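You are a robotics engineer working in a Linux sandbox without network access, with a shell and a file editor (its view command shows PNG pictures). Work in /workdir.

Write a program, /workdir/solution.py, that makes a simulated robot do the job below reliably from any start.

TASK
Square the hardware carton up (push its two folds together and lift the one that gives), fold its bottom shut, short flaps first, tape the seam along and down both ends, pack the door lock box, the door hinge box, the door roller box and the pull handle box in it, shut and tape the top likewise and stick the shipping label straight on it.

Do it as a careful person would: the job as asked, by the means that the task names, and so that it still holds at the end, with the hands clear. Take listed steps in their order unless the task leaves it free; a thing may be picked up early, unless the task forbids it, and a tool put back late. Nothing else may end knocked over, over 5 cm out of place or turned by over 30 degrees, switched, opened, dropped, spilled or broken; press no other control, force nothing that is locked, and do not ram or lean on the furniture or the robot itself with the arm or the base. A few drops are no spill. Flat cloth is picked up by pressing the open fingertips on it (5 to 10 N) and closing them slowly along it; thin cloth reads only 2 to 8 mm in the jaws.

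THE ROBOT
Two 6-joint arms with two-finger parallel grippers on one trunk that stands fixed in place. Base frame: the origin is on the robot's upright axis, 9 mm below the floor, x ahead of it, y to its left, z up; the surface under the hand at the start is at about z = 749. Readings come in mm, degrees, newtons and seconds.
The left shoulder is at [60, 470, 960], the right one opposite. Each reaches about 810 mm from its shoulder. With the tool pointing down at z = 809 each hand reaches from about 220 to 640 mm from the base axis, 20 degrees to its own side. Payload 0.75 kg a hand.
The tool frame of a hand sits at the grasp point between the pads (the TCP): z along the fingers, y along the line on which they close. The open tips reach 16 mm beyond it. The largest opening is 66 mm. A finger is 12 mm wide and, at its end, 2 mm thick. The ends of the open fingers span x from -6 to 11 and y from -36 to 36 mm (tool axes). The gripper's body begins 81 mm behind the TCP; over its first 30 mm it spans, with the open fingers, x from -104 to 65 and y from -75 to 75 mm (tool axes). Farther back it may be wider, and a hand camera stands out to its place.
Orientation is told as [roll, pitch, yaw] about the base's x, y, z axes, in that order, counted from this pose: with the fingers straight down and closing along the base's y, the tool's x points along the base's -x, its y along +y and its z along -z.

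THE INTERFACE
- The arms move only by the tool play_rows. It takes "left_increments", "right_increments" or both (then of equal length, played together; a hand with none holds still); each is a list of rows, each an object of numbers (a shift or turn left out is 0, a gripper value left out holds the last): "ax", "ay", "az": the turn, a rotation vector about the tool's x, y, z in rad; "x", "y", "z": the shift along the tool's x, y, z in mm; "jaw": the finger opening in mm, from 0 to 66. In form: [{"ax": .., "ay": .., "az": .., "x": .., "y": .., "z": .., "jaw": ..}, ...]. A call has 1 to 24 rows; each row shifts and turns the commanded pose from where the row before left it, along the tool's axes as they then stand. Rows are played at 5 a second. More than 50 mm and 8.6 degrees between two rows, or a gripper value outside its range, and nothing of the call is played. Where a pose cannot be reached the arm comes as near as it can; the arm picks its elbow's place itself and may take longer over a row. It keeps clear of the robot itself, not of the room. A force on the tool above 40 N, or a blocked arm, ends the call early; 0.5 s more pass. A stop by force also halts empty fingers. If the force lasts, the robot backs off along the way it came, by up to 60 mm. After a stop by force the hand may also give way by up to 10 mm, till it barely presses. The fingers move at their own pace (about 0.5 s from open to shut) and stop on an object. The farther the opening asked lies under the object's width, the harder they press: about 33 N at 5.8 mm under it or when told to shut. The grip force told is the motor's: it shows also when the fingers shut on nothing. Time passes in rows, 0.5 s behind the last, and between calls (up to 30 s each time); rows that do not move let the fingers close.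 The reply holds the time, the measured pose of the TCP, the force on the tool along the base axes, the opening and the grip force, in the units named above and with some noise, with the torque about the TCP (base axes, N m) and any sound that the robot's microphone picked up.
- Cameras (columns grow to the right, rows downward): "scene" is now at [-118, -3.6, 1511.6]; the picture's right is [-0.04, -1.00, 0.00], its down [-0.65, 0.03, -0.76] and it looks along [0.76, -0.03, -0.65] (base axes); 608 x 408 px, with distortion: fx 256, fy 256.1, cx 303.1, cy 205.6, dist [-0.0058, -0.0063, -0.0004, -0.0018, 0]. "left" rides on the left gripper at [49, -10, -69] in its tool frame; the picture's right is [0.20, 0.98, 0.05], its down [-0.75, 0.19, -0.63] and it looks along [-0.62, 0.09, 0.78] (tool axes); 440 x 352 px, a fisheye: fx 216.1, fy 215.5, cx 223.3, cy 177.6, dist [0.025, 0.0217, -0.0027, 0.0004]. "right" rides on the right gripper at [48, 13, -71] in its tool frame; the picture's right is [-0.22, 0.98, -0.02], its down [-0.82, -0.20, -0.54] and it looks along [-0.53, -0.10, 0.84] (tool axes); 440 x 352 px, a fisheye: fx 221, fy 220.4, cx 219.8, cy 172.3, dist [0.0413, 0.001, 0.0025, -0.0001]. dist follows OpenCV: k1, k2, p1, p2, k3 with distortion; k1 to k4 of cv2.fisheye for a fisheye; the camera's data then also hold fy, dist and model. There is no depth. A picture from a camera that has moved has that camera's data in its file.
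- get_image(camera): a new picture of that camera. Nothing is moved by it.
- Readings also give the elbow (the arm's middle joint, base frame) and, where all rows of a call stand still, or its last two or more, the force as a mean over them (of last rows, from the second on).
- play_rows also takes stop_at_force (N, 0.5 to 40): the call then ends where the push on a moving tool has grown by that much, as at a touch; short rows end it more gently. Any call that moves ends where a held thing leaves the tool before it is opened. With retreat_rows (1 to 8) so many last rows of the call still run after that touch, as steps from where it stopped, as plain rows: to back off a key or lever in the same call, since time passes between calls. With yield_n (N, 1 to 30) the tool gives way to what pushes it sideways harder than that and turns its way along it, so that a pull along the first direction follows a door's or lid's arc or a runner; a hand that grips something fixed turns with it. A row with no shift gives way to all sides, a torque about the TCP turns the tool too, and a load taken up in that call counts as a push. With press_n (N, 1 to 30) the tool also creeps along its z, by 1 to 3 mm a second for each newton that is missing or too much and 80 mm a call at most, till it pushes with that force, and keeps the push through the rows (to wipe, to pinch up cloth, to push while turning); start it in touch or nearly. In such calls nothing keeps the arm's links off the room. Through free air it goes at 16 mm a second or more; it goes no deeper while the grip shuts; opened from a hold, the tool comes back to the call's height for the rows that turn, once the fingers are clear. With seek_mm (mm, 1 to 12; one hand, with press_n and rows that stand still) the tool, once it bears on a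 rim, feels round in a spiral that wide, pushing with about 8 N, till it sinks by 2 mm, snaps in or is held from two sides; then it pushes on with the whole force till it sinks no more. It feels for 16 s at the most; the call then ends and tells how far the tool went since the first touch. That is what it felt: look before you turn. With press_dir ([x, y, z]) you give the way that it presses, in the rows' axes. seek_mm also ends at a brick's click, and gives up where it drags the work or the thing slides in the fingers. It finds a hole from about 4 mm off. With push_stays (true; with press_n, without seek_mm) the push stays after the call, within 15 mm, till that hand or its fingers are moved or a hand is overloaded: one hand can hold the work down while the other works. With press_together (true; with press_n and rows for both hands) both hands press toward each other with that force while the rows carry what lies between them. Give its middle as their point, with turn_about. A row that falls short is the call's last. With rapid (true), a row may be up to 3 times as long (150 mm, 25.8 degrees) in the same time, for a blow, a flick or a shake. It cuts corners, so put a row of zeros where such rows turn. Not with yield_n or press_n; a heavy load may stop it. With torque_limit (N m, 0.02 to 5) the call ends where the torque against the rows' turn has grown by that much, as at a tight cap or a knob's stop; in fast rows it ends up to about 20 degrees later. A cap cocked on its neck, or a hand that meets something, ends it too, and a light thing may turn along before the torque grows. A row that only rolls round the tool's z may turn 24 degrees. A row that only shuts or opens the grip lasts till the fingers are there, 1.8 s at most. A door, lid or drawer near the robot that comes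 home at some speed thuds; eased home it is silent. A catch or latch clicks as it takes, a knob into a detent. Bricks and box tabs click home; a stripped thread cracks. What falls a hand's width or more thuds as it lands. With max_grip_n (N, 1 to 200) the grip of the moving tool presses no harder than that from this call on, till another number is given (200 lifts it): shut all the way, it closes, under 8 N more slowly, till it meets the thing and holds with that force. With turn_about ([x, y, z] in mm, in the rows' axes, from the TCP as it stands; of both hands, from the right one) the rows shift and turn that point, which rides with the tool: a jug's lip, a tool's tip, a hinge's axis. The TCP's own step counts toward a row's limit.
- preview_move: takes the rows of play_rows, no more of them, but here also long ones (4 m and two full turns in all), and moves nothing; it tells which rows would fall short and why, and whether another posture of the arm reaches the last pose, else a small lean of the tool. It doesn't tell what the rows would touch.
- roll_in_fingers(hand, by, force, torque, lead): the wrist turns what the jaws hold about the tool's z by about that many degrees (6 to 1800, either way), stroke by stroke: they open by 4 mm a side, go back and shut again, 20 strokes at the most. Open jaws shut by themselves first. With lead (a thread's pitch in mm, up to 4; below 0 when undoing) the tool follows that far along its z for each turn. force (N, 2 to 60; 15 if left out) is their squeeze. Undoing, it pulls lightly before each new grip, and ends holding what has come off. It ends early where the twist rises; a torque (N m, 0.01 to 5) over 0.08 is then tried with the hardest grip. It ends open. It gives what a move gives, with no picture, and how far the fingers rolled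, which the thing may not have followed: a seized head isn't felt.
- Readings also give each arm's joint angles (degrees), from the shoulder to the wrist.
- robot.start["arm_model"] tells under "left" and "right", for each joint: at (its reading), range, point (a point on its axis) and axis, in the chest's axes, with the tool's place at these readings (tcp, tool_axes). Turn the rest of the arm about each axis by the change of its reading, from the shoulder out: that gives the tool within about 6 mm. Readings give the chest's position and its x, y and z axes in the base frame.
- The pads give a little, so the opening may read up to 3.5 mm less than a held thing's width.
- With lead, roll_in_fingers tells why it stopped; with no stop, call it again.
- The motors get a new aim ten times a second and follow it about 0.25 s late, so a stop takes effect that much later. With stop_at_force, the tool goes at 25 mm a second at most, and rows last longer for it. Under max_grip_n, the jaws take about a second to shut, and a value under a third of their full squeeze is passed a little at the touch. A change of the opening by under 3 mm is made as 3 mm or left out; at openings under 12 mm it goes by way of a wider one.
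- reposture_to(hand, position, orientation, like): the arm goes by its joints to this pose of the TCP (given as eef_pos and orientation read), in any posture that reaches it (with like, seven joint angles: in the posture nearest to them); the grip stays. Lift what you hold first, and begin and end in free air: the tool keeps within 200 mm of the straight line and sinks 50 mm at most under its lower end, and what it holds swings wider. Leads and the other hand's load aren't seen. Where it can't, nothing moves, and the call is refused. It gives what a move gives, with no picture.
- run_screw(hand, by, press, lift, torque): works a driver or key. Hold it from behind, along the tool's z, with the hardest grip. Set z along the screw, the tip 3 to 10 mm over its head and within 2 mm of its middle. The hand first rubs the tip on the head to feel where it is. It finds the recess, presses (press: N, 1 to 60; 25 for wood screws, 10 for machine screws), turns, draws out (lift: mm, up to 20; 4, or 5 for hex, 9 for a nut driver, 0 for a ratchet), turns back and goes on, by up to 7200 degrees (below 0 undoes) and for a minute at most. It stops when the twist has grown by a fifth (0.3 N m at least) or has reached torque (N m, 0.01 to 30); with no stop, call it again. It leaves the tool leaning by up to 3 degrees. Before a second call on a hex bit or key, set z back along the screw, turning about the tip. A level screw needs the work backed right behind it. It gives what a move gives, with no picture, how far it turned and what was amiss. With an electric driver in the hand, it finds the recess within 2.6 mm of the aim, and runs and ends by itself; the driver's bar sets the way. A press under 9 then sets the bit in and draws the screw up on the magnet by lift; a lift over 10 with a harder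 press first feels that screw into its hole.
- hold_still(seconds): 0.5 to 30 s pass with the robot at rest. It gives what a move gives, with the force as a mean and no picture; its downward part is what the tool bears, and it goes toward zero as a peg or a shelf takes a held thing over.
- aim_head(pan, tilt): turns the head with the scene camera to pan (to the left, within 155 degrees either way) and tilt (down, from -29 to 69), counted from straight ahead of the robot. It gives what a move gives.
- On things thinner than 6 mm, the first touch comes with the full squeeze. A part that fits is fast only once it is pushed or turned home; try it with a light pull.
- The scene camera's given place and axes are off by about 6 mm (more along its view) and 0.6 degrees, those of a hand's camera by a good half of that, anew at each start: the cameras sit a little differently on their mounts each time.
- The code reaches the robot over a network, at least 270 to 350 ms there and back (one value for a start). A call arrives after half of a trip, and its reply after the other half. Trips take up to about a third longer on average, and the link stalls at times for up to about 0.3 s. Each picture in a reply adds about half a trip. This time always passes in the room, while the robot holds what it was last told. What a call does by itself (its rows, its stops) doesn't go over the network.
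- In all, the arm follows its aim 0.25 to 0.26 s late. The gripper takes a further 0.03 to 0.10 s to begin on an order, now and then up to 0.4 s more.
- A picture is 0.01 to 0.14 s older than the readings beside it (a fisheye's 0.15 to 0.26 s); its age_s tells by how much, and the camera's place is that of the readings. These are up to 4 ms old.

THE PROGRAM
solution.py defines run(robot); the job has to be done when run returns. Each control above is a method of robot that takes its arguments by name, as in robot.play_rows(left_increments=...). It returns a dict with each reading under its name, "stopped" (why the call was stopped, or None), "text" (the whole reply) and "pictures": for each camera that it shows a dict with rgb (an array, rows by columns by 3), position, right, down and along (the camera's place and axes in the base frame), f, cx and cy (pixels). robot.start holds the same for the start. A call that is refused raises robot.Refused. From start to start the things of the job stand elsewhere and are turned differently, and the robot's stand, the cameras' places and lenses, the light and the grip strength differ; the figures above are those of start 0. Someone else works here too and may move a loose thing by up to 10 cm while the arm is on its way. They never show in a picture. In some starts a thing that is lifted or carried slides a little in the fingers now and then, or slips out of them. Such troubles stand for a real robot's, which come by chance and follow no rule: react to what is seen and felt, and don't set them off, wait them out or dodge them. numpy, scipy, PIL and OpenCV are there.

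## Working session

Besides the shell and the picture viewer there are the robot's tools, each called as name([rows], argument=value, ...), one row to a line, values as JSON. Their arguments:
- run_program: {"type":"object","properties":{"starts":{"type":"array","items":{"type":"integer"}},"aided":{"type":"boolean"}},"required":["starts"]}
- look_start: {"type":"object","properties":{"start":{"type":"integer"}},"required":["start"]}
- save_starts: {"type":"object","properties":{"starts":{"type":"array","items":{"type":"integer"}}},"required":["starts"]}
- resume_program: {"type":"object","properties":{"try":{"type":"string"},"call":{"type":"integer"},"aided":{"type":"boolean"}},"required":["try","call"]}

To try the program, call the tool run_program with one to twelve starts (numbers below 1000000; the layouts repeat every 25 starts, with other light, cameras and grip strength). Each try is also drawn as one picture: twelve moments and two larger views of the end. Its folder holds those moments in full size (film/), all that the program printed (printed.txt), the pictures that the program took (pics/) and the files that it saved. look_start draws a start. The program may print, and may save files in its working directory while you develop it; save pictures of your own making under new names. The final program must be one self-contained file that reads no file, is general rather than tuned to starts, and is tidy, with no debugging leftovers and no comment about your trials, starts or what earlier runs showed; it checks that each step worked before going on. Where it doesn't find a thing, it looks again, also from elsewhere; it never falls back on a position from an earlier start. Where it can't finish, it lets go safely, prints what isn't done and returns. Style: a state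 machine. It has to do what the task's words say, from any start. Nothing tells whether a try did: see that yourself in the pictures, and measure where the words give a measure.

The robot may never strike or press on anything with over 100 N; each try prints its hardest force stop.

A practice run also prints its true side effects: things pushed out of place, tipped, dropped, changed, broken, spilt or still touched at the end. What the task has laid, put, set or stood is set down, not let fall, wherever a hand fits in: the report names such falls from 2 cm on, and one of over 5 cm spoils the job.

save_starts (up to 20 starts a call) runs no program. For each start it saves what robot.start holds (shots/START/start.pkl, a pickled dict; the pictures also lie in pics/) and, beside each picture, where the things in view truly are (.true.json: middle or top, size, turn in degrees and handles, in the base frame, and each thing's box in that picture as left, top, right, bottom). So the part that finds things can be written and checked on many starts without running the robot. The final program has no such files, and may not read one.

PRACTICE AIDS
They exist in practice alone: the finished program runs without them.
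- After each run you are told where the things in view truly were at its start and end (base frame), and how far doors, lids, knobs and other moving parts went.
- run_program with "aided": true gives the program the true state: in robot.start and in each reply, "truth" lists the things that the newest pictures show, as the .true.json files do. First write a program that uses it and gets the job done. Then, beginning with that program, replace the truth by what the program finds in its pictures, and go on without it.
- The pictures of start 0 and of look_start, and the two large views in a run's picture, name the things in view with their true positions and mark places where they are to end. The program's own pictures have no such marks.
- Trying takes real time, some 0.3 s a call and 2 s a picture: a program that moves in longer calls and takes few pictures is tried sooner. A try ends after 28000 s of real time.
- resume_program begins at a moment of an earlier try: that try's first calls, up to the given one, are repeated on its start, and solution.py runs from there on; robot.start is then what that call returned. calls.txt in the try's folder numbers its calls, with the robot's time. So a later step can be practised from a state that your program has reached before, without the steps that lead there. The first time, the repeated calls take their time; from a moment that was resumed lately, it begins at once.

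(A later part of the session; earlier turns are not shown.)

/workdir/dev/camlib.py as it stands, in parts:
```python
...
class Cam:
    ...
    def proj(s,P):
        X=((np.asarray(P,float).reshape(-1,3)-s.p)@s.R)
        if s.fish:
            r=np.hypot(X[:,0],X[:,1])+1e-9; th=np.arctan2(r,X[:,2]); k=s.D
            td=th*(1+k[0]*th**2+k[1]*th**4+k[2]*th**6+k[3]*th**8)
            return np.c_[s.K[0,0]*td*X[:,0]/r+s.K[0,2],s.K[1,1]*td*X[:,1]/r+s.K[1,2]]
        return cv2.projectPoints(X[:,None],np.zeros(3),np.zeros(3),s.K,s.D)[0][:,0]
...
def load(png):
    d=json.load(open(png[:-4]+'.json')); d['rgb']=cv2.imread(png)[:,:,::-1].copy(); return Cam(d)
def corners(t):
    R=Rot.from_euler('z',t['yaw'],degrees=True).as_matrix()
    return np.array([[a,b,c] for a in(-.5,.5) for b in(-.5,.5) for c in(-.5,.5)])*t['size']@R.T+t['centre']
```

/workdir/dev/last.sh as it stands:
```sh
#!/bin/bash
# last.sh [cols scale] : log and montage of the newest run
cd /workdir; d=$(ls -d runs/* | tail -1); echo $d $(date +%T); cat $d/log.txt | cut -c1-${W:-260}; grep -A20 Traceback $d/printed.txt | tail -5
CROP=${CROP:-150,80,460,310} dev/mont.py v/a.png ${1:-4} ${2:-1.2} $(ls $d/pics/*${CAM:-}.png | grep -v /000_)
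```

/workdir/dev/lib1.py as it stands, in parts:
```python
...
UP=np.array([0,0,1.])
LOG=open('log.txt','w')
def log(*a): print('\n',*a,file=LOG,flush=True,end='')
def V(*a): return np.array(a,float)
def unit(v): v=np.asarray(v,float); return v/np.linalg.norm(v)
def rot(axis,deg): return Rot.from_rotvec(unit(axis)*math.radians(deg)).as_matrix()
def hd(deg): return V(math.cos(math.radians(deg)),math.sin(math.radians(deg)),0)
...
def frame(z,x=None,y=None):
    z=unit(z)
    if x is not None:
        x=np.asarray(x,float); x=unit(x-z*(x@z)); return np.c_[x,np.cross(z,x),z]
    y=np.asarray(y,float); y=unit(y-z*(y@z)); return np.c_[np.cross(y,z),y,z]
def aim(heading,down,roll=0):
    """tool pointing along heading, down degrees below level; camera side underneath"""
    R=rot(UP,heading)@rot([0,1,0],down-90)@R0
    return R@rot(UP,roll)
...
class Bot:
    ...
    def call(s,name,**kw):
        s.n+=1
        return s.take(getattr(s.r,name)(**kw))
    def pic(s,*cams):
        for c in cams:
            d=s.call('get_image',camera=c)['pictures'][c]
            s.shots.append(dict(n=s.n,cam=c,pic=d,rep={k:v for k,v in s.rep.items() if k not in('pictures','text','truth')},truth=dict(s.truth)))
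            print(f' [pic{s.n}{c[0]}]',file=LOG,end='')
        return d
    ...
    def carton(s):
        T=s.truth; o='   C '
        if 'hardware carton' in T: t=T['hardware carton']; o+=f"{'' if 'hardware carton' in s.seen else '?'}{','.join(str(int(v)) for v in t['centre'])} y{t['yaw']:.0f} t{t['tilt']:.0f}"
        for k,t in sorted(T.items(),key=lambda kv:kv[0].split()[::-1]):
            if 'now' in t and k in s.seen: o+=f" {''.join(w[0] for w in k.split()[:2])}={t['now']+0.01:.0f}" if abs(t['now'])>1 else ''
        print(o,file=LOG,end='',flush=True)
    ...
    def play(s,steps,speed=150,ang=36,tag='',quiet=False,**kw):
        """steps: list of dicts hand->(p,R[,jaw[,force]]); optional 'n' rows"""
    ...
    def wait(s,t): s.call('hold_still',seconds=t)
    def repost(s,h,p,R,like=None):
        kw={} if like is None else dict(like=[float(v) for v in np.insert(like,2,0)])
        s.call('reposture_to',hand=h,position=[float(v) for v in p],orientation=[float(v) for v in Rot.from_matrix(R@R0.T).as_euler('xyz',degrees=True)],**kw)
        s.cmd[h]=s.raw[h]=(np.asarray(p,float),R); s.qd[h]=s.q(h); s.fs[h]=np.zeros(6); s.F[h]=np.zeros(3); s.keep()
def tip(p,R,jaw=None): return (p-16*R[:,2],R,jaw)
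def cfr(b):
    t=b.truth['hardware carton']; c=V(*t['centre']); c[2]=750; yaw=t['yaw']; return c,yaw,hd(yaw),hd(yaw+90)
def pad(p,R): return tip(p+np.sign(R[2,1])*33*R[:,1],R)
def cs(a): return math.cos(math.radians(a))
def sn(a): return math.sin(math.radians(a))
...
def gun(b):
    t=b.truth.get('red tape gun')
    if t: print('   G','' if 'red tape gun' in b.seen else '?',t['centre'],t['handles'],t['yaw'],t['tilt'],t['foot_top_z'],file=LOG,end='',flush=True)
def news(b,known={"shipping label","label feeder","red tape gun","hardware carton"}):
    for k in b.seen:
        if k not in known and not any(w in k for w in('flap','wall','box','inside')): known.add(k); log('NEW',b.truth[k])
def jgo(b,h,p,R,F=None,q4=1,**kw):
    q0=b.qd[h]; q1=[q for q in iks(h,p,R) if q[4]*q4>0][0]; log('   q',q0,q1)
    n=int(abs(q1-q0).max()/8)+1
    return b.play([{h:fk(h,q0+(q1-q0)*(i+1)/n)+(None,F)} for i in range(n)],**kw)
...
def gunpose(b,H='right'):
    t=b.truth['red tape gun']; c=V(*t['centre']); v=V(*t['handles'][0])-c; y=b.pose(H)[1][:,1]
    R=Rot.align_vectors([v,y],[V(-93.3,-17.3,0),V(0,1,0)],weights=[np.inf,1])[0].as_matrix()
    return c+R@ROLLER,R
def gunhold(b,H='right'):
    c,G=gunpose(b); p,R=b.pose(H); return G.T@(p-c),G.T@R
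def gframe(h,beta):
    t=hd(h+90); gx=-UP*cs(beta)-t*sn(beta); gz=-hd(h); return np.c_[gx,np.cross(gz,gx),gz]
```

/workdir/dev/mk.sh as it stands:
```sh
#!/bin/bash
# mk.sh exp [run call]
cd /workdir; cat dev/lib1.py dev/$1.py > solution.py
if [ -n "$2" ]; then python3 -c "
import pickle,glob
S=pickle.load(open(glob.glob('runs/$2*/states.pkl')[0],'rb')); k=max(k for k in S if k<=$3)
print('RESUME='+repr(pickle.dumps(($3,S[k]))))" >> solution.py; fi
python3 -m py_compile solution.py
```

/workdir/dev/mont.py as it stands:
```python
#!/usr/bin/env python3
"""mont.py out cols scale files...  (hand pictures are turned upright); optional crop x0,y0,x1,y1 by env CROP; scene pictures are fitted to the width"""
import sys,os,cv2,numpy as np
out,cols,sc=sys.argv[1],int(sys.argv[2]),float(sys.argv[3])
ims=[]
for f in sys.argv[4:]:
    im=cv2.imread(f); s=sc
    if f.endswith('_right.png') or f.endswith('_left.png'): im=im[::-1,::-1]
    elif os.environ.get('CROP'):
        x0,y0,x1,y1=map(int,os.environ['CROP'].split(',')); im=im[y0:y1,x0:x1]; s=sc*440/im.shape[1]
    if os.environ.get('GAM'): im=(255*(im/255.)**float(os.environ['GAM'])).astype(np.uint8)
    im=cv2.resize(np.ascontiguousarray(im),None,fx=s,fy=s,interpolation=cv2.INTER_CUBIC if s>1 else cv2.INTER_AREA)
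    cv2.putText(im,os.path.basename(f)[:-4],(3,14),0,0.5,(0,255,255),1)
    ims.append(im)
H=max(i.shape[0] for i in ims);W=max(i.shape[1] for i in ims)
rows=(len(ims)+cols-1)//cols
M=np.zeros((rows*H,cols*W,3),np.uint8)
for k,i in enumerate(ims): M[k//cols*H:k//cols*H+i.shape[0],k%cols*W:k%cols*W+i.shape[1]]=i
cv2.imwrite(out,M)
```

resume_program(try="017_start5", call=18, aided=true)

```text
start 5: the program ran to its end; ended at 62 s after 22 calls; force stops 0; side effects: hp carton left is still touched; hp carton left bottom is still touched; hp gun is still touched; picture: runs/019_start5/film.png
truly, at the start (base frame, mm): door lock box middle [633.0, 101.0, 768.0], turned -165.0 degrees; hardware carton inside top [397.0, 149.0, 828.0], turned -115.0 degrees; door hinge box middle [649.0, 233.0, 765.0], turned -65.0 degrees; door roller box middle [395.0, 355.0, 769.0], turned 97.0 degrees; pull handle box middle [326.0, 415.0, 764.0], turned 83.0 degrees; shipping label middle [549.0, -227.0, 825.0], turned -107.0 degrees; hardware carton back wall middle [373.0, -6.0, 761.0], turned to 178.0 degrees (shut 90.0, open 0.0); hardware carton back top flap middle [454.0, -43.0, 761.0], turned to 0.0 degrees (shut 90.0, open 0.0); hardware carton back bottom flap middle [293.0, 32.0, 761.0], turned to 0.0 degrees (shut 90.0, open 0.0); hardware carton left bottom flap middle [373.0, 193.0, 758.0], turned to 0.0 degrees (shut 90.0, open 0.0); hardware carton front bottom flap middle [357.0, 168.0, 752.0], turned to 0.0 degrees (shut 90.0, open 0.0); hardware carton left wall middle [450.0, 157.0, 758.0], turned to 2.0 degrees (shut 90.0, open 0.0); hardware carton front top flap middle [517.0, 92.0, 752.0], turned to 0.0 degrees (shut 90.0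, open 0.0); hardware carton left top flap middle [527.0, 121.0, 758.0], turned to 0.0 degrees (shut 90.0, open 0.0); label feeder middle [574.0, -235.0, 787.0], turned -107.0 degrees; red tape gun middle [476.0, -419.0, 779.0], turned -27.0 degrees
truly, at the end (base frame, mm): door lock box middle [633.0, 101.0, 768.0], turned -165.0 degrees; hardware carton inside top [400.0, 143.0, 828.0], turned -114.0 degrees; door hinge box middle [649.0, 233.0, 765.0], turned -65.0 degrees; door roller box middle [395.0, 355.0, 769.0], turned 97.0 degrees; pull handle box middle [326.0, 415.0, 764.0], turned 83.0 degrees; shipping label middle [549.0, -227.0, 825.0], turned -107.0 degrees; hardware carton left wall middle [453.0, 152.0, 758.0], turned to 2.0 degrees (shut 90.0, open 0.0); hardware carton front bottom flap middle [360.0, 162.0, 752.0], turned to 0.0 degrees (shut 90.0, open 0.0); hardware carton left bottom flap middle [376.0, 187.0, 758.0], turned to 0.3 degrees (shut 90.0, open 0.0); red tape gun middle [469.0, -39.0, 869.0], turned -161.0 degrees; hardware carton front top flap middle [522.0, 88.0, 752.0], turned to 0.0 degrees (shut 90.0, open 0.0); hardware carton left top flap middle [531.0, 117.0, 758.0], turned to 0.0 degrees (shut 90.0, open 0.0); hardware carton back wall middle [379.0, -12.0, 761.0], turned to 178.0 degrees (shut 90.0, open 0.0); hardware carton back bottom flap middle [298.0, 25.0, 761.0], turned to 0.0 degrees (shut 90.0, open 0.0); hardware carton back top flap middle [460.0, -48.0, 761.0], turned to 0.5 degrees (shut 90.0, open 0.0); label feeder middle [574.0, -235.0, 787.0], turned -107.0 degrees
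truly, parts that move: hardware carton back wall turns from 90 (shut) to 0 (open) degrees: 178 at the start, 178 to 178 on the way, 178 at the end; hardware carton back top flap turns from 90 (shut) to 0 (open) degrees: 0 at the start, 0 to 0.6 on the way, 0.5 at the end; hardware carton back bottom flap turns from 90 (shut) to 0 (open) degrees: 0 at the start, 0 to 0 on the way, 0 at the end; hardware carton left bottom flap turns from 90 (shut) to 0 (open) degrees: 0 at the start, 0 to 0.4 on the way, 0.3 at the end; hardware carton front bottom flap turns from 90 (shut) to 0 (open) degrees: 0 at the start, 0 to 0 on the way, 0 at the end; hardware carton left wall turns from 90 (shut) to 0 (open) degrees: 2 at the start, 2 to 2 on the way, 2 at the end; hardware carton front top flap turns from 90 (shut) to 0 (open) degrees: 0 at the start, 0 to 0 on the way, 0 at the end; hardware carton left top flap turns from 90 (shut) to 0 (open) degrees: 0 at the start, 0 to 0 on the way, 0 at the end
```

```bash
cd /workdir && CROP=160,110,360,270 dev/last.sh 3 1
```

```text
runs/019_start5 22:34:01

 #19  |l 418,119,784 e-1,1,1 F-5,6,20 P1,-2,-16 g65.8
    q [ 42.7  14.9 110.  144.4  40.6   8.5] [36.7 18.8 89.1 60.7 49.2 67.8]
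 #20  |r 414,-42,1022 e0,-1,0 F-10,-7,-6 P-1,-1,1 g21.6  R [452.5 -31.8 831.6] tilt 96 b 19 [0.02, 0.07, -0.08]
 #21  |r 426,-36,984 e0,-1,0 F-2,-2,-1 P-1,-1,4 g21.6  R [470.2 -38.4 794.4] tilt 92 b 19 [0.02, 0.33, -0.04]
 #22  |r 426,-36,969 e0,0,0 F0,-1,1 P-1,-1,6 g21.6  R [470.2 -38.5 779.4] tilt 92 b 19 [-0.13, 0.24, 0.03]
 #23  |r 426,-35,965 e0,1,1 F3,2,5 P-1,-1,-1 g21.6  R [470.2 -37.3 775.4] tilt 92 b 19 [-0.2, 0.14, 0.03]
 #24  |r 425,-35,965 e-1,1,1 F2,0,8 P0,-1,-7 g21.6  R [471.7 -35.5 775.4] tilt 92 b 20 [-0.06, -0.01, 0.1]
 #25  |r 423,-34,964 e-3,2,0 F-2,-1,11 P-1,-2,-12 g21.6  R [471.9 -36.1 775.5] tilt 92 b 21 [0.25, -0.43, 0.0] [pic26s] [pic27l]
 #28  |r 418,-38,964 e2,0,0 F8,5,6 P-1,-1,-6 g21.6  R [466.9 -43.2 775.5] tilt 91 b 21 [0.02, -0.27, 0.07]
 #29  |r 409,-43,964 e3,-2,0 F8,5,6 P-1,0,-8 g21.6  R [460.2 -47.4 775.5] tilt 91 b 21 [0.0, -0.34, 0.09]
 #30  |r 400,-46,964 e3,-2,0 F8,4,6 P-1,0,-7 g21.6  R [452.1 -51.8 775.6] tilt 91 b 21 [-0.03, -0.37, 0.11]
 #31  |r 381,-51,964 e3,-2,0 F7,4,6 P0,0,-7 g21.6  R [433.1 -55.3 775.6] tilt 90 b 21 [0.04, -0.38, 0.11]
 #32  |r 362,-56,964 e4,-3,0 F7,5,6 P-1,0,-8 g21.6  R [415.5 -62.8 775.6] tilt 90 b 21 [0.07, -0.33, 0.06]
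 #33  |r 333,-63,965 e4,-1,1 F5,4,6 P-1,-1,-5 g21.6  R [384.1 -69.8 775.6] tilt 90 b 21 [0.21, -0.26, 0.04] [pic34s] [pic35l]   C ?441,125,752 y-114 t0 bw=178 lw=2
 #36  |r 395,-45,963 e1,-1,-4 F-7,-4,5 P-2,-2,-8 g21.6  R [370.5 -64.5 775.7] tilt 89 b -1 [0.19, 0.17, -0.06]
 #37  |r 454,-30,934 e-2,-3,-13 F-14,-8,1 P0,0,-1 g21.6  R [361.6 -70.4 775.6] tilt 88 b -22 [0.08, 0.36, -0.02]
 #38 right far |r 477,-23,914 e-19,-6,-5 F-8,-5,1 P0,0,0 g21.6 <<right hand out of reach, approached as far as the arm can: row 4 (row 4: joint 2 at its end (1 is at the shoulder); short by 10.0 mm and 3.0 degrees)>>  R [357.7 -72.2 774.8] tilt 88 b -31 [-0.08
```

View /workdir/v/a.png

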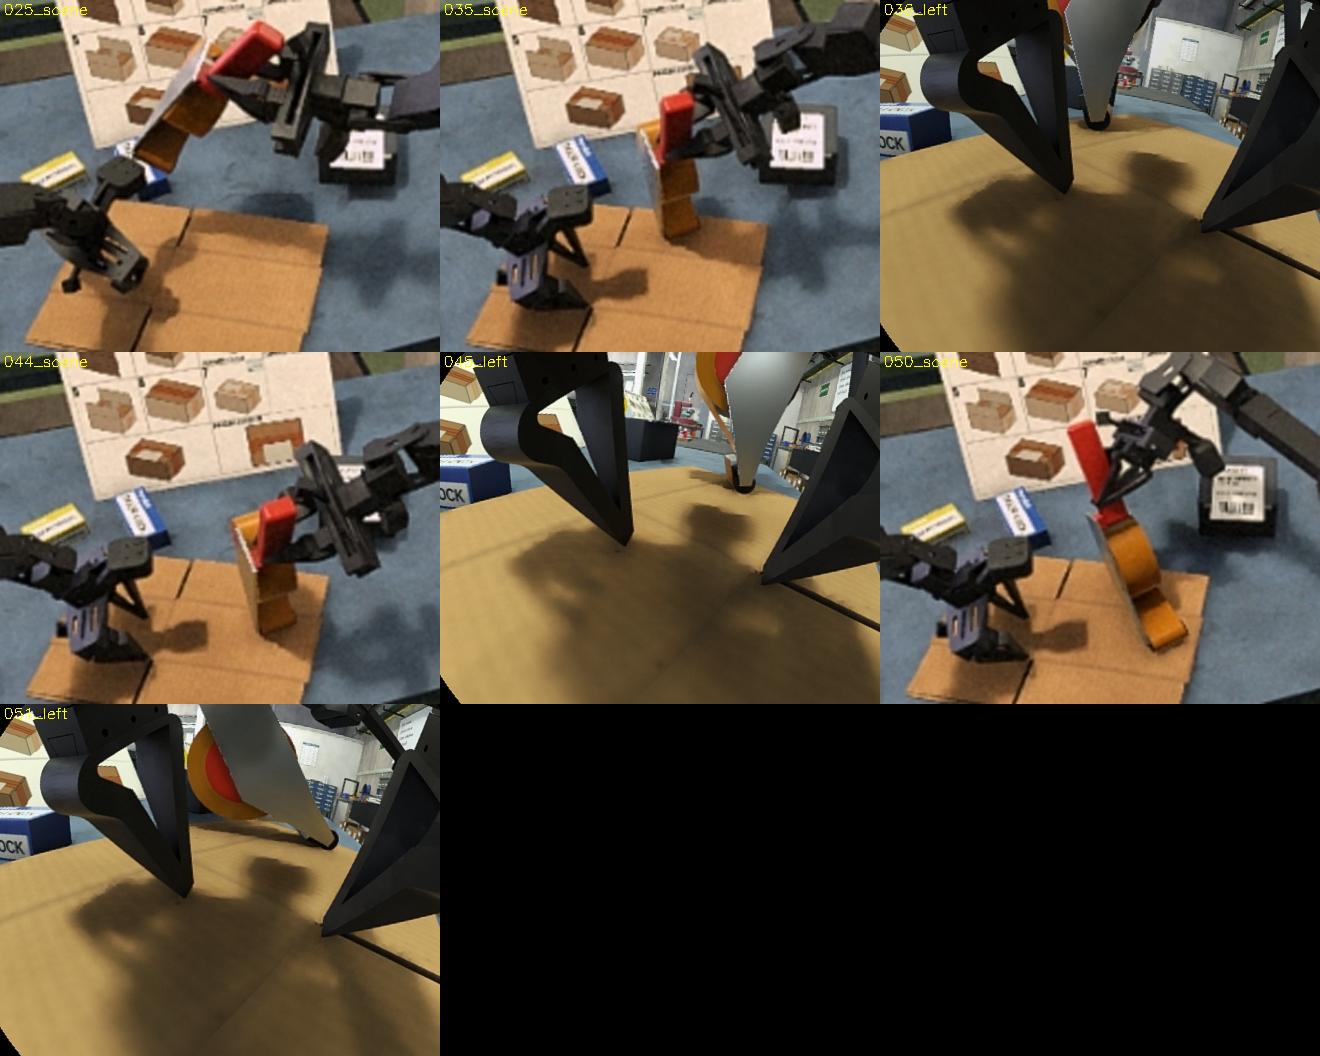

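```bash
cd /workdir && python3 -c "
import cv2
im=cv2.imread('runs/019_start5/film.png'); print(im.shape)
h=im.shape[0]; cv2.imwrite('v/b.png',im[int(h*.55):])
"; ls runs/019_start5/film; python3 -c "
import cv2,glob
for f in sorted(glob.glob('/workdir/runs/019_start5/film/*'))[-2:]: print(f,cv2.imread(f).shape)"
```

```text
(1000, 1280, 3)
00_30s.png
01_31s.png
02_37s.png
03_37s.png
04_43s.png
05_45s.png
06_51s.png
07_54s.png
08_61s.png
09_61s.png
10_61s.png
11_62s.png
/workdir/runs/019_start5/film/10_61s.png (400, 640, 3)
/workdir/runs/019_start5/film/11_62s.png (400, 640, 3)
```

View /workdir/v/b.png

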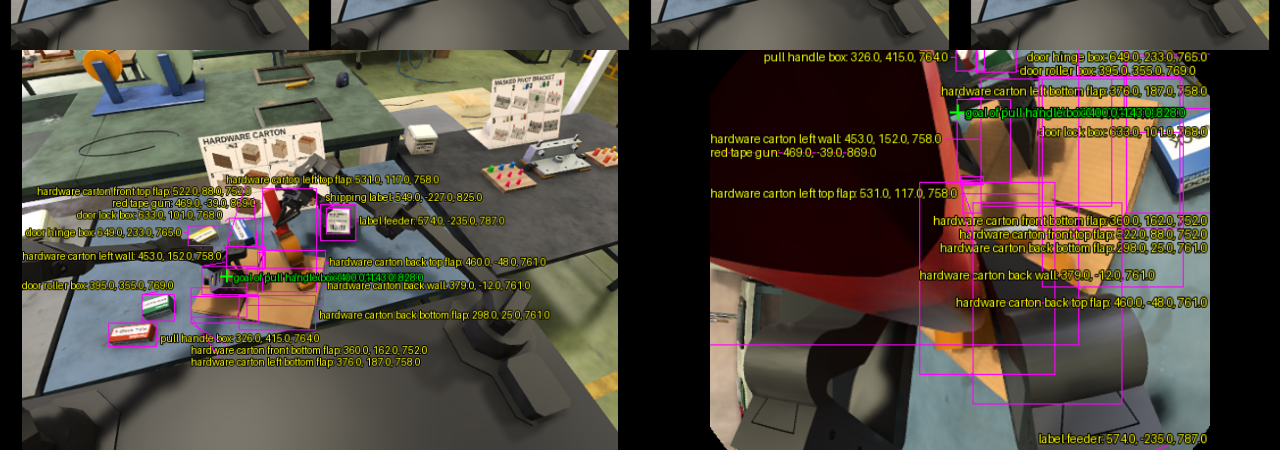

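```bash
cd /workdir && cat > dev/e5.py <<'E'
H='right'
def main(b):
    news(b); hold=list(gunhold(b))
    def gp(c,beta,F=0):
        G=gframe(hh,beta); return {H:(c+G@hold[0],G@hold[1],None,UP*(4-F))}
    def st():
        c,G=gunpose(b); print('  R',c,'tilt',b.truth['red tape gun']['tilt'],'b %.0f'%np.degrees(np.arcsin(-G[:,0]@t)),b.rep['right_ft_torque'],file=LOG,end=''); news(b)
    b.play([{'left':tip(V(440,140,800),aim(-40,70)),H:(V(380,-200,1080),None,None,UP*4)},{'left':tip(V(465,195,800),aim(-115,70))},{'left':tip(V(465,195,767),aim(-115,70))+(-UP*5,)}],speed=60); b.carton()
    b.play([{'left':tip(V(400,30,767),aim(-80,70))+(-UP*5,)}],speed=60); b.carton()
    b.play([{'left':tip(V(400,30,767),aim(-80,70))+(-UP*10,)}],speed=60); b.carton()
    w=V(*b.truth['left wall']['centre']); yaw=b.truth['inside']['yaw']; log(w,yaw)
    b.play([{'left':tip(V(400,30,790),aim(-80,70))},{'left':tip(w-hd(yaw)*65+UP*30,aim(yaw,45))},{'left':tip(w-hd(yaw)*65+UP*8,aim(yaw,45))+(-UP*10,)}],speed=60); b.carton()
    hh=yaw+180; t=hd(hh+90); c=w+UP*16+t*0
    jgo(b,H,*gp(c+UP*60,20)[H][:2],F=UP*4); st(); hold[:]=gunhold(b)
    for be in (20,55,-30):
        b.play([gp(c+UP*30,be)],speed=100); st(); hold[:]=gunhold(b)
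        b.play([gp(c+UP*5,be),{**gp(c,be,16),'n':6}],speed=60); st()
        for s in (20,45,80): b.play([gp(c+t*s,be,16)],speed=30); st()
        b.play([gp(c+t*80+UP*30,be)],speed=30); st()
        b.pic('scene','left'); b.carton()
E
dev/mk.sh e5 017 18
```

```text
(no output)
```

resume_program(try="017_start5", call=18, aided=true)

```text
start 5: the program ran to its end; ended at 102 s after 32 calls; force stops 0; side effects: hp carton left is still touched; hp gun is still touched; picture: runs/020_start5/film.png
truly, at the start (base frame, mm): door lock box middle [633.0, 101.0, 768.0], turned -165.0 degrees; hardware carton inside top [397.0, 149.0, 828.0], turned -115.0 degrees; door hinge box middle [649.0, 233.0, 765.0], turned -65.0 degrees; door roller box middle [395.0, 355.0, 769.0], turned 97.0 degrees; pull handle box middle [326.0, 415.0, 764.0], turned 83.0 degrees; shipping label middle [549.0, -227.0, 825.0], turned -107.0 degrees; hardware carton back wall middle [373.0, -6.0, 761.0], turned to 178.0 degrees (shut 90.0, open 0.0); hardware carton back top flap middle [454.0, -43.0, 761.0], turned to 0.0 degrees (shut 90.0, open 0.0); hardware carton back bottom flap middle [293.0, 32.0, 761.0], turned to 0.0 degrees (shut 90.0, open 0.0); hardware carton left bottom flap middle [373.0, 193.0, 758.0], turned to 0.0 degrees (shut 90.0, open 0.0); hardware carton front bottom flap middle [357.0, 168.0, 752.0], turned to 0.0 degrees (shut 90.0, open 0.0); hardware carton left wall middle [450.0, 157.0, 758.0], turned to 2.0 degrees (shut 90.0, open 0.0); hardware carton front top flap middle [517.0, 92.0, 752.0], turned to 0.0 degrees (shut 90.0, open 0.0); hardware carton left top flap middle [527.0, 121.0, 758.0], turned to 0.0 degrees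 (shut 90.0, open 0.0); label feeder middle [574.0, -235.0, 787.0], turned -107.0 degrees; red tape gun middle [476.0, -419.0, 779.0], turned -27.0 degrees
truly, at the end (base frame, mm): hardware carton middle [382.0, -12.0, 752.0], turned -119.0 degrees; door lock box middle [634.0, 101.0, 768.0], turned -164.0 degrees; hardware carton inside top [343.0, 10.0, 829.0], turned -119.0 degrees; door hinge box middle [649.0, 233.0, 765.0], turned -65.0 degrees; door roller box middle [395.0, 355.0, 769.0], turned 97.0 degrees; pull handle box middle [326.0, 415.0, 764.0], turned 83.0 degrees; shipping label middle [549.0, -227.0, 825.0], turned -107.0 degrees; red tape gun middle [358.0, 47.0, 881.0], turned 155.0 degrees; hardware carton left wall middle [397.0, 14.0, 758.0], turned to 2.0 degrees (shut 90.0, open 0.0); hardware carton left bottom flap middle [323.0, 56.0, 758.0], turned to 0.2 degrees (shut 90.0, open 0.0); hardware carton left top flap middle [471.0, -28.0, 758.0], turned to 0.0 degrees (shut 90.0, open 0.0); hardware carton front bottom flap middle [305.0, 31.0, 752.0], turned to -0.0 degrees (shut 90.0, open 0.0); hardware carton front top flap middle [460.0, -56.0, 752.0], turned to 0.0 degrees (shut 90.0, open 0.0); hardware carton back wall middle [309.0, -143.0, 761.0], turned to 178.0 degrees (shut 90.0, open 0.0); hardware carton back bottom flap middle [231.0, -99.0, 761.0], turned to 0.0 degrees (shut 90.0, open 0.0); hardware carton back top flap middle [386.0, -186.0, 761.0], turned to 0.0 degrees (shut 90.0, open 0.0)
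truly, parts that move: hardware carton back wall turns from 90 (shut) to 0 (open) degrees: 178 at the start, 178 to 178 on the way, 178 at the end; hardware carton back top flap turns from 90 (shut) to 0 (open) degrees: 0 at the start, 0 to 0 on the way, 0 at the end; hardware carton back bottom flap turns from 90 (shut) to 0 (open) degrees: 0 at the start, 0 to 0 on the way, 0 at the end; hardware carton left bottom flap turns from 90 (shut) to 0 (open) degrees: 0 at the start, 0 to 0.4 on the way, 0.2 at the end; hardware carton front bottom flap turns from 90 (shut) to 0 (open) degrees: 0 at the start, -0.1 to 0 on the way, -0 at the end; hardware carton left wall turns from 90 (shut) to 0 (open) degrees: 2 at the start, 2 to 2.1 on the way, 2 at the end; hardware carton front top flap turns from 90 (shut) to 0 (open) degrees: 0 at the start, 0 to 0 on the way, 0 at the end; hardware carton left top flap turns from 90 (shut) to 0 (open) degrees: 0 at the start, 0 to 0 on the way, 0 at the end
```

```bash
cd /workdir && CROP=160,110,360,270 dev/last.sh 4 1
```

```text
runs/020_start5 22:37:25

 #20  |l 466,202,781 e-2,2,-1 F-1,2,9 P1,-1,-5 g65.5 |r 378,-199,1079 e-2,1,-1 F8,5,-8 P5,4,3 g21.6   C 437,129,752 y-114 t0 bw=178 lw=2
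 #21  |l 406,42,783 e7,7,1 F-4,10,9 P0,-2,-7 g65.8   C 381,-10,752 y-119 t0 bw=178 lw=2
 #22  |l 406,42,783 e7,7,1 F-3,7,15 P1,-3,-11 g65.5   C 381,-10,752 y-119 t0 bw=178 lw=2
 [396.  17. 758.] -119.0
 #23  |l 436,85,778 e3,1,1 F-11,8,16 P-1,1,-10 g65.0   C 381,-11,752 y-119 t0 bw=178 lw=2
    q [ 20.7  -8.2 136.4 122.3  55.8  21.6] [  66.7   19.    89.   -46.8   24.8 -150.8]
 #26  |r 350,52,1022 e-1,1,1 F-5,-11,-4 P-1,-2,5 g21.6  R [378.9  28.3 819.7] tilt 92 b 16 [0.07, 0.29, -0.22]
 #27  |r 354,50,1004 e-1,1,1 F1,0,1 P-2,-4,8 g21.6  R [393.4  18.1 803.4] tilt 92 b 19 [-0.03, 0.16, -0.12]
 #28  |r 349,51,972 e-5,1,-2 F-2,0,12 P0,0,-14 g21.6  R [393.1  13.7 773.5] tilt 91 b 21 [0.14, -0.4, 0.15]
 #29  |r 342,56,971 e6,-3,-3 F0,-6,8 P2,5,-14 g21.8  R [394.1  15.1 772.8] tilt 91 b 24 [-0.23, -0.68, 0.29]
 #30  |r 321,66,966 e6,-5,-8 F1,-6,9 P2,5,-13 g22.6  R [384.2  15.7 773.1] tilt 91 b 28 [-0.43, -0.71, 0.23]
 #31  |r 290,83,963 e6,-6,-11 F0,-9,6 P0,3,-16 g23.1  R [355.5  25.7 772.8] tilt 88 b 29 [-0.39, -0.82, 0.29]
 #32  |r 283,89,999 e-1,1,-5 F1,1,-11 P0,0,9 g21.6  R [320.5  47.5 799.6] tilt 89 b 20 [0.23, 0.12, 0.01] [pic33s] [pic34l]   C 382,-12,752 y-119 t0 bw=178 lw=2
 #35  |r 261,100,940 e-1,-1,2 F-1,-12,-1 P2,4,6 g21.6  R [392.5   1.8 795.6] tilt 91 b 55 [0.3, 0.52, -0.05]
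 #36  |r 249,102,900 e-7,0,-18 F0,1,6 P-2,-8,-7 g22.6  R [400.4  10.3 772.2] tilt 89 b 61 [-0.32, -0.78, 0.09]
 #37  |r 239,108,898 e0,-4,-21 F1,-11,4 P-2,-4,-5 g22.9  R [388.7  11.8 771.3] tilt 88 b 61 [-0.34, -0.7, 0.15]
 #38  |r 217,120,898 e0,-4,-21 F2,-11,5 P-1,-3,-5 g22.9  R [367.7  24.3 772.3] tilt 88 b 62 [-0.31, -0.7, 0.17]
 #39  |r 187,137,898 e0,-4,-21 F2,-12,5 P-1,-3,-5 g22.9  R [337.8  42.5 772.3] tilt 88 b 62 [-0.32, -0.71, 0.1]
 #40  |r 187,138,943 e1,-2,-6 F0,3,-12 P1,3,6 g21.6  R [325.4  52.7 796.7] tilt 91 b 55 [0.17, 0.27, 0.1] [pic41s] [pic42l]   C 382,-12,752 y-119 t0 bw=178 lw=2
 #43 right lim[5] |r 396,27,974 e-117,67,-5 F1,2,-5 P312,407,-60 g21.6 <<right hand out of reach, approached as far as the arm can: row 13 (row 13: joint 6 at its end (1 is at the shoulder); short by 24.0 mm and 5.0 degrees)>>  R [390.3  39.2 775.1] tilt 96 b 
 #44 right lim[5] |r 427,19,946 e-73,50,9 F-4,1,10 P292,354,-80 g26.5  R [357.2  47.7 772.7] tilt 86 b -18 [0.9, 0.83, 0.0]
 #45 right lim[5] |r 427,19,946 e-55,40,9 F-2,1,11 P310,384,-67 g26.5 <<right hand out of reach, approached as far as the arm can: row 1 (row 1: the arm can't take that pose from this posture; short by 11.0 mm and 1.0 degrees)>>  R [357.2  45.5 772.2] tilt 86 
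 #46 right lim[5] |r 407,31,932 e-53,41,-6 F1,-4,11 P-151,-234,-110 g29.1  R [325.   70.1 773.8] tilt 83 b -24 [1.16, 1.65, 0.31]
 #47 right lim[5] |r 395,44,931 e-35,36,-7 F3,-5,19 P-122,-216,-88 g29.4  R [317.6  90.6 772.3] tilt 85 b -24 [1.51, 1.51, 0.13]
 #48 right lim[5] |r 349,63,931 e-80,56,-37 F1,0,-1 P457,812,-318 g28.9  R [271.   87.7 766.4] tilt 83 b -20 [0.49, 0.57, 0.08] [pic49s] [pic50l]   C 382,-12,752 y-119 t0 bw=178 lw=2
```

View /workdir/v/a.png

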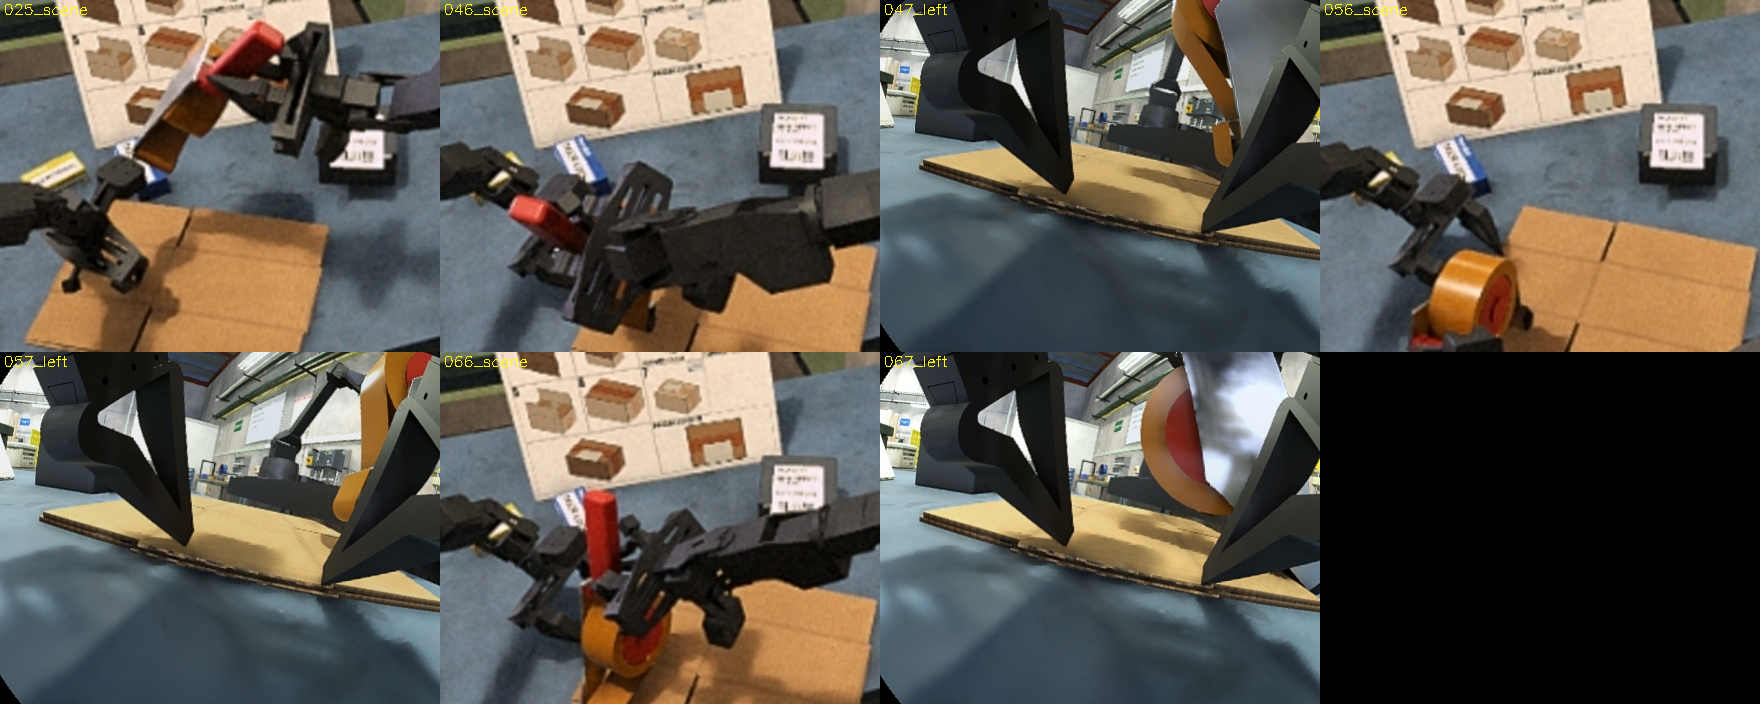

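```bash
cd /workdir && cat > dev/lay.py <<'E'
import sys,glob,math; sys.path.insert(0,'dev')
from camlib import *
ims=[]
for s in range(20):
    T={}
    for f in glob.glob(f'shots/{s}/pics/*.true.json'):
        for t in json.load(open(f))['things']: T[t['name']]=t
    z=[t['foot_top_z'][0] for k,t in T.items() if k.endswith(' box')][0]
    c=load(f'shots/{s}/pics/000_scene.png'); k=3.3
    YY,XX=np.meshgrid(np.arange(560,-680,-k),np.arange(880,140,-k))
    uv=c.proj(np.c_[XX.ravel(),YY.ravel(),np.full(XX.size,z+10)]).reshape(XX.shape+(2,)).astype(np.float32)
    im=cv2.remap(np.ascontiguousarray(c.rgb[:,:,::-1]),uv,None,cv2.INTER_LINEAR); im=(255*(im/255.)**.7).astype(np.uint8)
    px=lambda p:(int((560-p[1])/k),int((880-p[0])/k))
    if 'label feeder' not in T and 'shipping label' in T:
        t=T['shipping label']; a=math.radians(t['yaw']+90); T['label feeder']=dict(centre=np.array(t['centre'])+[26*math.cos(a),26*math.sin(a),0],size=[120,118,75],yaw=t['yaw'])
    for n,t in T.items():
        if n.endswith(' box') or n=='label feeder': cv2.polylines(im,[np.array([px(p) for p in corners(t)[[0,2,6,4]]])],True,(255,255,255),1)
    for x in range(200,900,100):
        for y in range(-600,600,100): cv2.circle(im,px((x,y)),2 if (y==0 or x==500) else 1,(0,255,255),-1)
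    cv2.putText(im,str(s),(3,14),0,.5,(0,255,255),1); ims.append(im)
cv2.imwrite('v/b.png',np.vstack([np.hstack(ims[i:i+4]) for i in range(0,20,4)]))
E
python3 dev/lay.py
```

```text
(no output)
```

View /workdir/v/b.png

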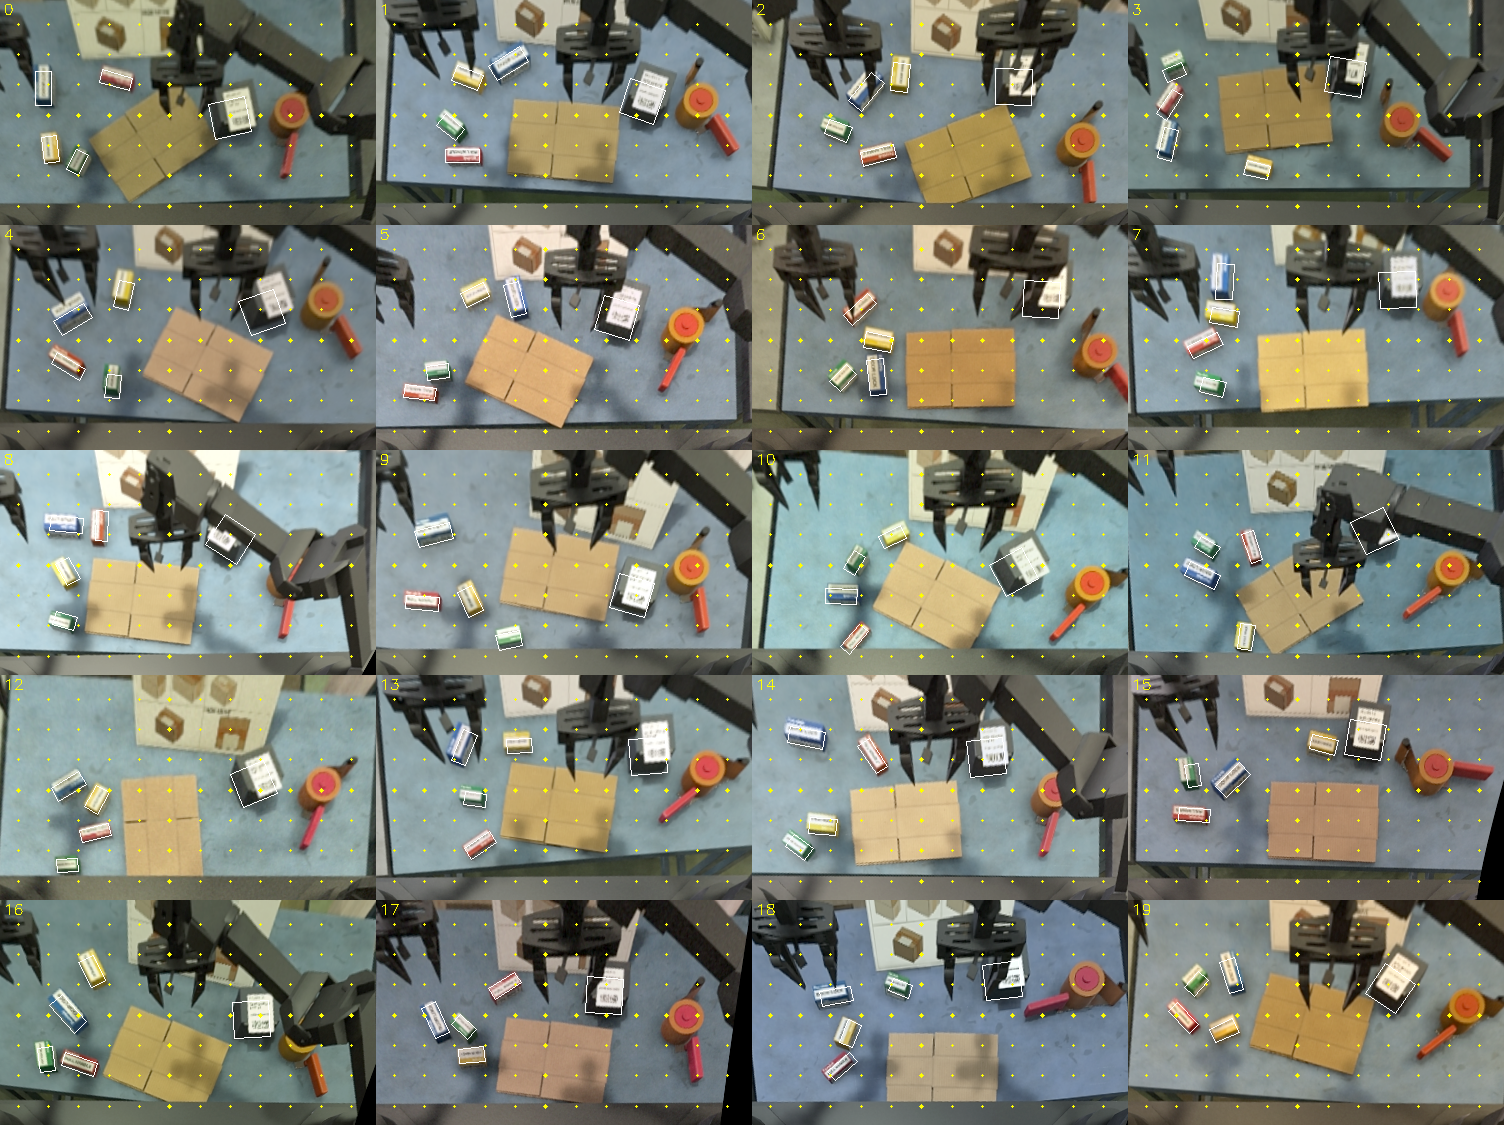

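```bash
cd /workdir && cat >> dev/lib1.py <<'E'
def cpose(b):
    """centre of the tube and axes (X,Y,N) from the truth"""
    T={k:b.truth[k] for k in b.seen}; a=90
    for k in ('left wall','right wall'): a=T[k]['now'] if k in T else a
    if 'back wall' in T: a=180-T['back wall']['now']
    s=V(cs(a),0,sn(a))*76.8; o=V(0,0,-76.8); A=[];B=[]
    mid={'front':o,'back':o+2*s,'left':o+s+V(-106.8,0,0),'right':o+s+V(106.8,0,0)}
    for k,t in T.items():
        w=k.split()
        if k=='hardware carton': A+=[o]; B+=[t['centre']]
        elif k=='inside': A+=[V(0,-45,0)]; B+=[t['top']]
        elif w[-1]=='wall': A+=[mid[w[0]]]; B+=[t['centre']]
        elif w[-1]=='flap': A+=[mid[w[0]]+V(0,(1 if w[1]=='top' else -1)*(47 if w[0] in('left','right') else 50.5),0)]; B+=[t['pivot']]
    A=np.array(A);B=np.array(B,float); R=Rot.align_vectors(B-B.mean(0),A-A.mean(0))[0].as_matrix()
    return B.mean(0)-R@A.mean(0),R
def clog(b):
    c,R=cpose(b); o=f"   C {c.round()} y{math.degrees(math.atan2(R[1,0],R[0,0])):.0f} up{R[2]*10}"
    for k,t in sorted(b.truth.items(),key=lambda kv:kv[0].split()[::-1]):
        if 'now' in t and k in b.seen and k not in('back wall',): o+=f" {''.join(w[0] for w in k.split()[:2])}={t['now']+0.01:.0f}" if abs(t['now'])>1 else ''
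    print(o,file=LOG,end='',flush=True)
def squeeze(c,X,d,out=0,F=0,tau=38):
    st={}
    for h,s in (('left',1),('right',-1)):
        R=frame(s*X*cs(tau)-d*sn(tau),x=-d); st[h]=tip(c-s*X*(108.5+4+out),R,66)+(s*X*F,)
    return st
E
cat > dev/e6.py <<'E'
def main(b):
    b.call('aim_head',pan=0,tilt=50)
    b.repost('left',V(330,300,950),aim(0,60,90)); b.repost('right',V(350,-200,950),aim(0,90))
    c,yaw,X,Y=cfr(b)
    R=rot([1,0,0],-2.5)@aim(yaw+90,80)
    b.play([{'right':tip(c+X*75+UP*40,R),'left':(None,None,0)},{'right':tip(c+X*75+UP*11,R)+(-UP*4,),'speed':40},{'right':tip(V(505,-70,761),R)+(-UP*5,),'speed':60}]); b.carton()
    c,yaw,X,Y=cfr(b)
    RR=aim(yaw+180,65,90); RL=aim(yaw+90,45,90)
    b.play([{'right':tip(V(500,-70,820),R)},{'right':pad(c+X*275+UP*50,RR)},{'left':tip(c+X*25-Y*145+UP*40,RL)}],quiet=True)
    b.play([{'left':tip(c+X*25-Y*145+UP*3,RL)},{'left':tip(c+X*25-Y*112+UP*3,RL)},{'left':tip(c+X*25-Y*112,RL)+(-UP*12,),'n':4}],speed=40); b.carton()
    def arc(a,r=143,out=0): return {'right':pad(c+X*(105+r*cs(a)+out)+UP*(r*sn(a)),aim(yaw+180,65-max(0,a-90)*.4,90))+(-X*4*max(0,cs(a))*(out==0),)}
    b.play([{'right':pad(c+X*275+UP*2,RR)},{'right':pad(c+X*252+UP*2,RR)+(-X*4,),'speed':30}]+[arc(a) for a in (5,10,20,30,45,60,75,90,105,120,135)],speed=90); b.carton()
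    b.wait(8); b.play([arc(a,out=4) for a in (120,105,90,75)]); clog(b)
    b.play([{'left':tip(c+X*25-Y*150+UP*30,RL)},{'left':(V(350,250,950),aim(-50,40))}]); clog(b)
    c,C=cpose(b); X,Y,N=C.T; d=unit(N-Y)
    b.play([squeeze(c+UP*50,X,d,40),squeeze(c,X,d,25),{**squeeze(c,X,d),'speed':40},{**squeeze(c,X,d,F=6),'n':3}]); clog(b); b.pic('scene')
    c1=V(400,0,750+126.5); st=[]
    for t in np.linspace(0,1,7):
        p=c+(c1-c)*t; p[2]=750+78.5*cs(90*t)+126.5*sn(90*t)+15; st.append(squeeze(p,X,rot(X,-90*t)@d,F=6))
    b.play(st); clog(b); b.pic('scene'); d=rot(X,-90)@d
    b.play([squeeze(c1,X,d,F=6)],speed=30); clog(b)
    b.play([{**squeeze(c1,X,d),'n':3},{**squeeze(c1,X,d,30),'speed':50},squeeze(c1+UP*100,X,d,40)]); clog(b); b.pic('scene')
E
dev/mk.sh e6
```

```text
(no output)
```

run_program(starts=[7], aided=true)

```text
start 7: the program ran to its end; ended at 53 s after 19 calls; force stops 0; side effects: none; picture: runs/021_start7/film.png
truly, at the start (base frame, mm): hardware carton middle [399.0, 17.0, 751.0], turned -87.0 degrees; door lock box middle [693.0, 240.0, 769.0], turned 177.0 degrees; hardware carton inside top [354.0, 15.0, 828.0], turned -87.0 degrees; door hinge box middle [576.0, 241.0, 765.0], turned 81.0 degrees; door roller box middle [345.0, 280.0, 770.0], turned -104.0 degrees; pull handle box middle [482.0, 303.0, 764.0], turned 116.0 degrees; shipping label middle [639.0, -331.0, 825.0], turned -88.0 degrees; hardware carton back bottom flap middle [317.0, -136.0, 760.0], turned to 0.0 degrees (shut 90.0, open 0.0); hardware carton front bottom flap middle [310.0, 13.0, 751.0], turned to 0.0 degrees (shut 90.0, open 0.0); hardware carton left bottom flap middle [312.0, 44.0, 758.0], turned to 0.0 degrees (shut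 90.0, open 0.0); hardware carton left wall middle [397.0, 48.0, 758.0], turned to 2.0 degrees (shut 90.0, open 0.0); hardware carton back wall middle [406.0, -132.0, 760.0], turned to 178.0 degrees (shut 90.0, open 0.0); hardware carton left top flap middle [482.0, 52.0, 758.0], turned to 0.0 degrees (shut 90.0, open 0.0); hardware carton back top flap middle [494.0, -128.0, 760.0], turned to 0.0 degrees (shut 90.0, open 0.0); hardware carton front top flap middle [487.0, 22.0, 751.0], turned to 0.0 degrees (shut 90.0, open 0.0)
truly, at the end (base frame, mm): hardware carton middle [492.0, 25.0, 751.0], turned -82.0 degrees; door lock box middle [693.0, 240.0, 769.0], turned 177.0 degrees; hardware carton inside top [448.0, 19.0, 828.0], turned -82.0 degrees; door hinge box middle [576.0, 241.0, 765.0], turned 81.0 degrees; door roller box middle [345.0, 280.0, 770.0], turned -104.0 degrees; pull handle box middle [482.0, 303.0, 764.0], turned 116.0 degrees; shipping label middle [639.0, -331.0, 825.0], turned -88.0 degrees; hardware carton back wall middle [497.0, -10.0, 901.0], turned to 103.7 degrees (shut 90.0, open 0.0); hardware carton back top flap middle [585.0, 2.0, 901.0], turned to 0.0 degrees (shut 90.0, open 0.0); hardware carton back bottom flap middle [409.0, -22.0, 901.0], turned to 0.0 degrees (shut 90.0, open 0.0); hardware carton left bottom flap middle [396.0, 102.0, 827.0], turned to 0.1 degrees (shut 90.0, open 0.0); hardware carton right wall middle [508.0, -98.0, 826.0], turned to 76.3 degrees (shut 90.0, open 0.0); hardware carton right top flap middle [593.0, -87.0, 825.0], turned to 0.0 degrees (shut 90.0, open 0.0); hardware carton right bottom flap middle [424.0, -109.0, 826.0], turned to -0.0 degrees (shut 90.0, open 0.0); hardware carton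 left wall middle [480.0, 114.0, 827.0], turned to 76.3 degrees (shut 90.0, open 0.0); hardware carton left top flap middle [564.0, 125.0, 827.0], turned to -0.0 degrees (shut 90.0, open 0.0)
truly, parts that move: hardware carton back bottom flap turns from 90 (shut) to 0 (open) degrees: 0 at the start, 0 to 0 on the way, 0 at the end; hardware carton front bottom flap turns from 90 (shut) to 0 (open) degrees: 0 at the start, -0.4 to 0 on the way, -0.2 at the end; hardware carton left bottom flap turns from 90 (shut) to 0 (open) degrees: 0 at the start, 0 to 0.1 on the way, 0.1 at the end; hardware carton left wall turns from 90 (shut) to 0 (open) degrees: 2 at the start, 2 to 133 on the way, 76.3 at the end; hardware carton back wall turns from 90 (shut) to 0 (open) degrees: 178 at the start, 47 to 178 on the way, 103.7 at the end; hardware carton left top flap turns from 90 (shut) to 0 (open) degrees: 0 at the start, 0 to 0 on the way, -0 at the end; hardware carton back top flap turns from 90 (shut) to 0 (open) degrees: 0 at the start, 0 to 0 on the way, 0 at the end; hardware carton front top flap turns from 90 (shut) to 0 (open) degrees: 0 at the start, 0 to 0.2 on the way, 0.2 at the end
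```

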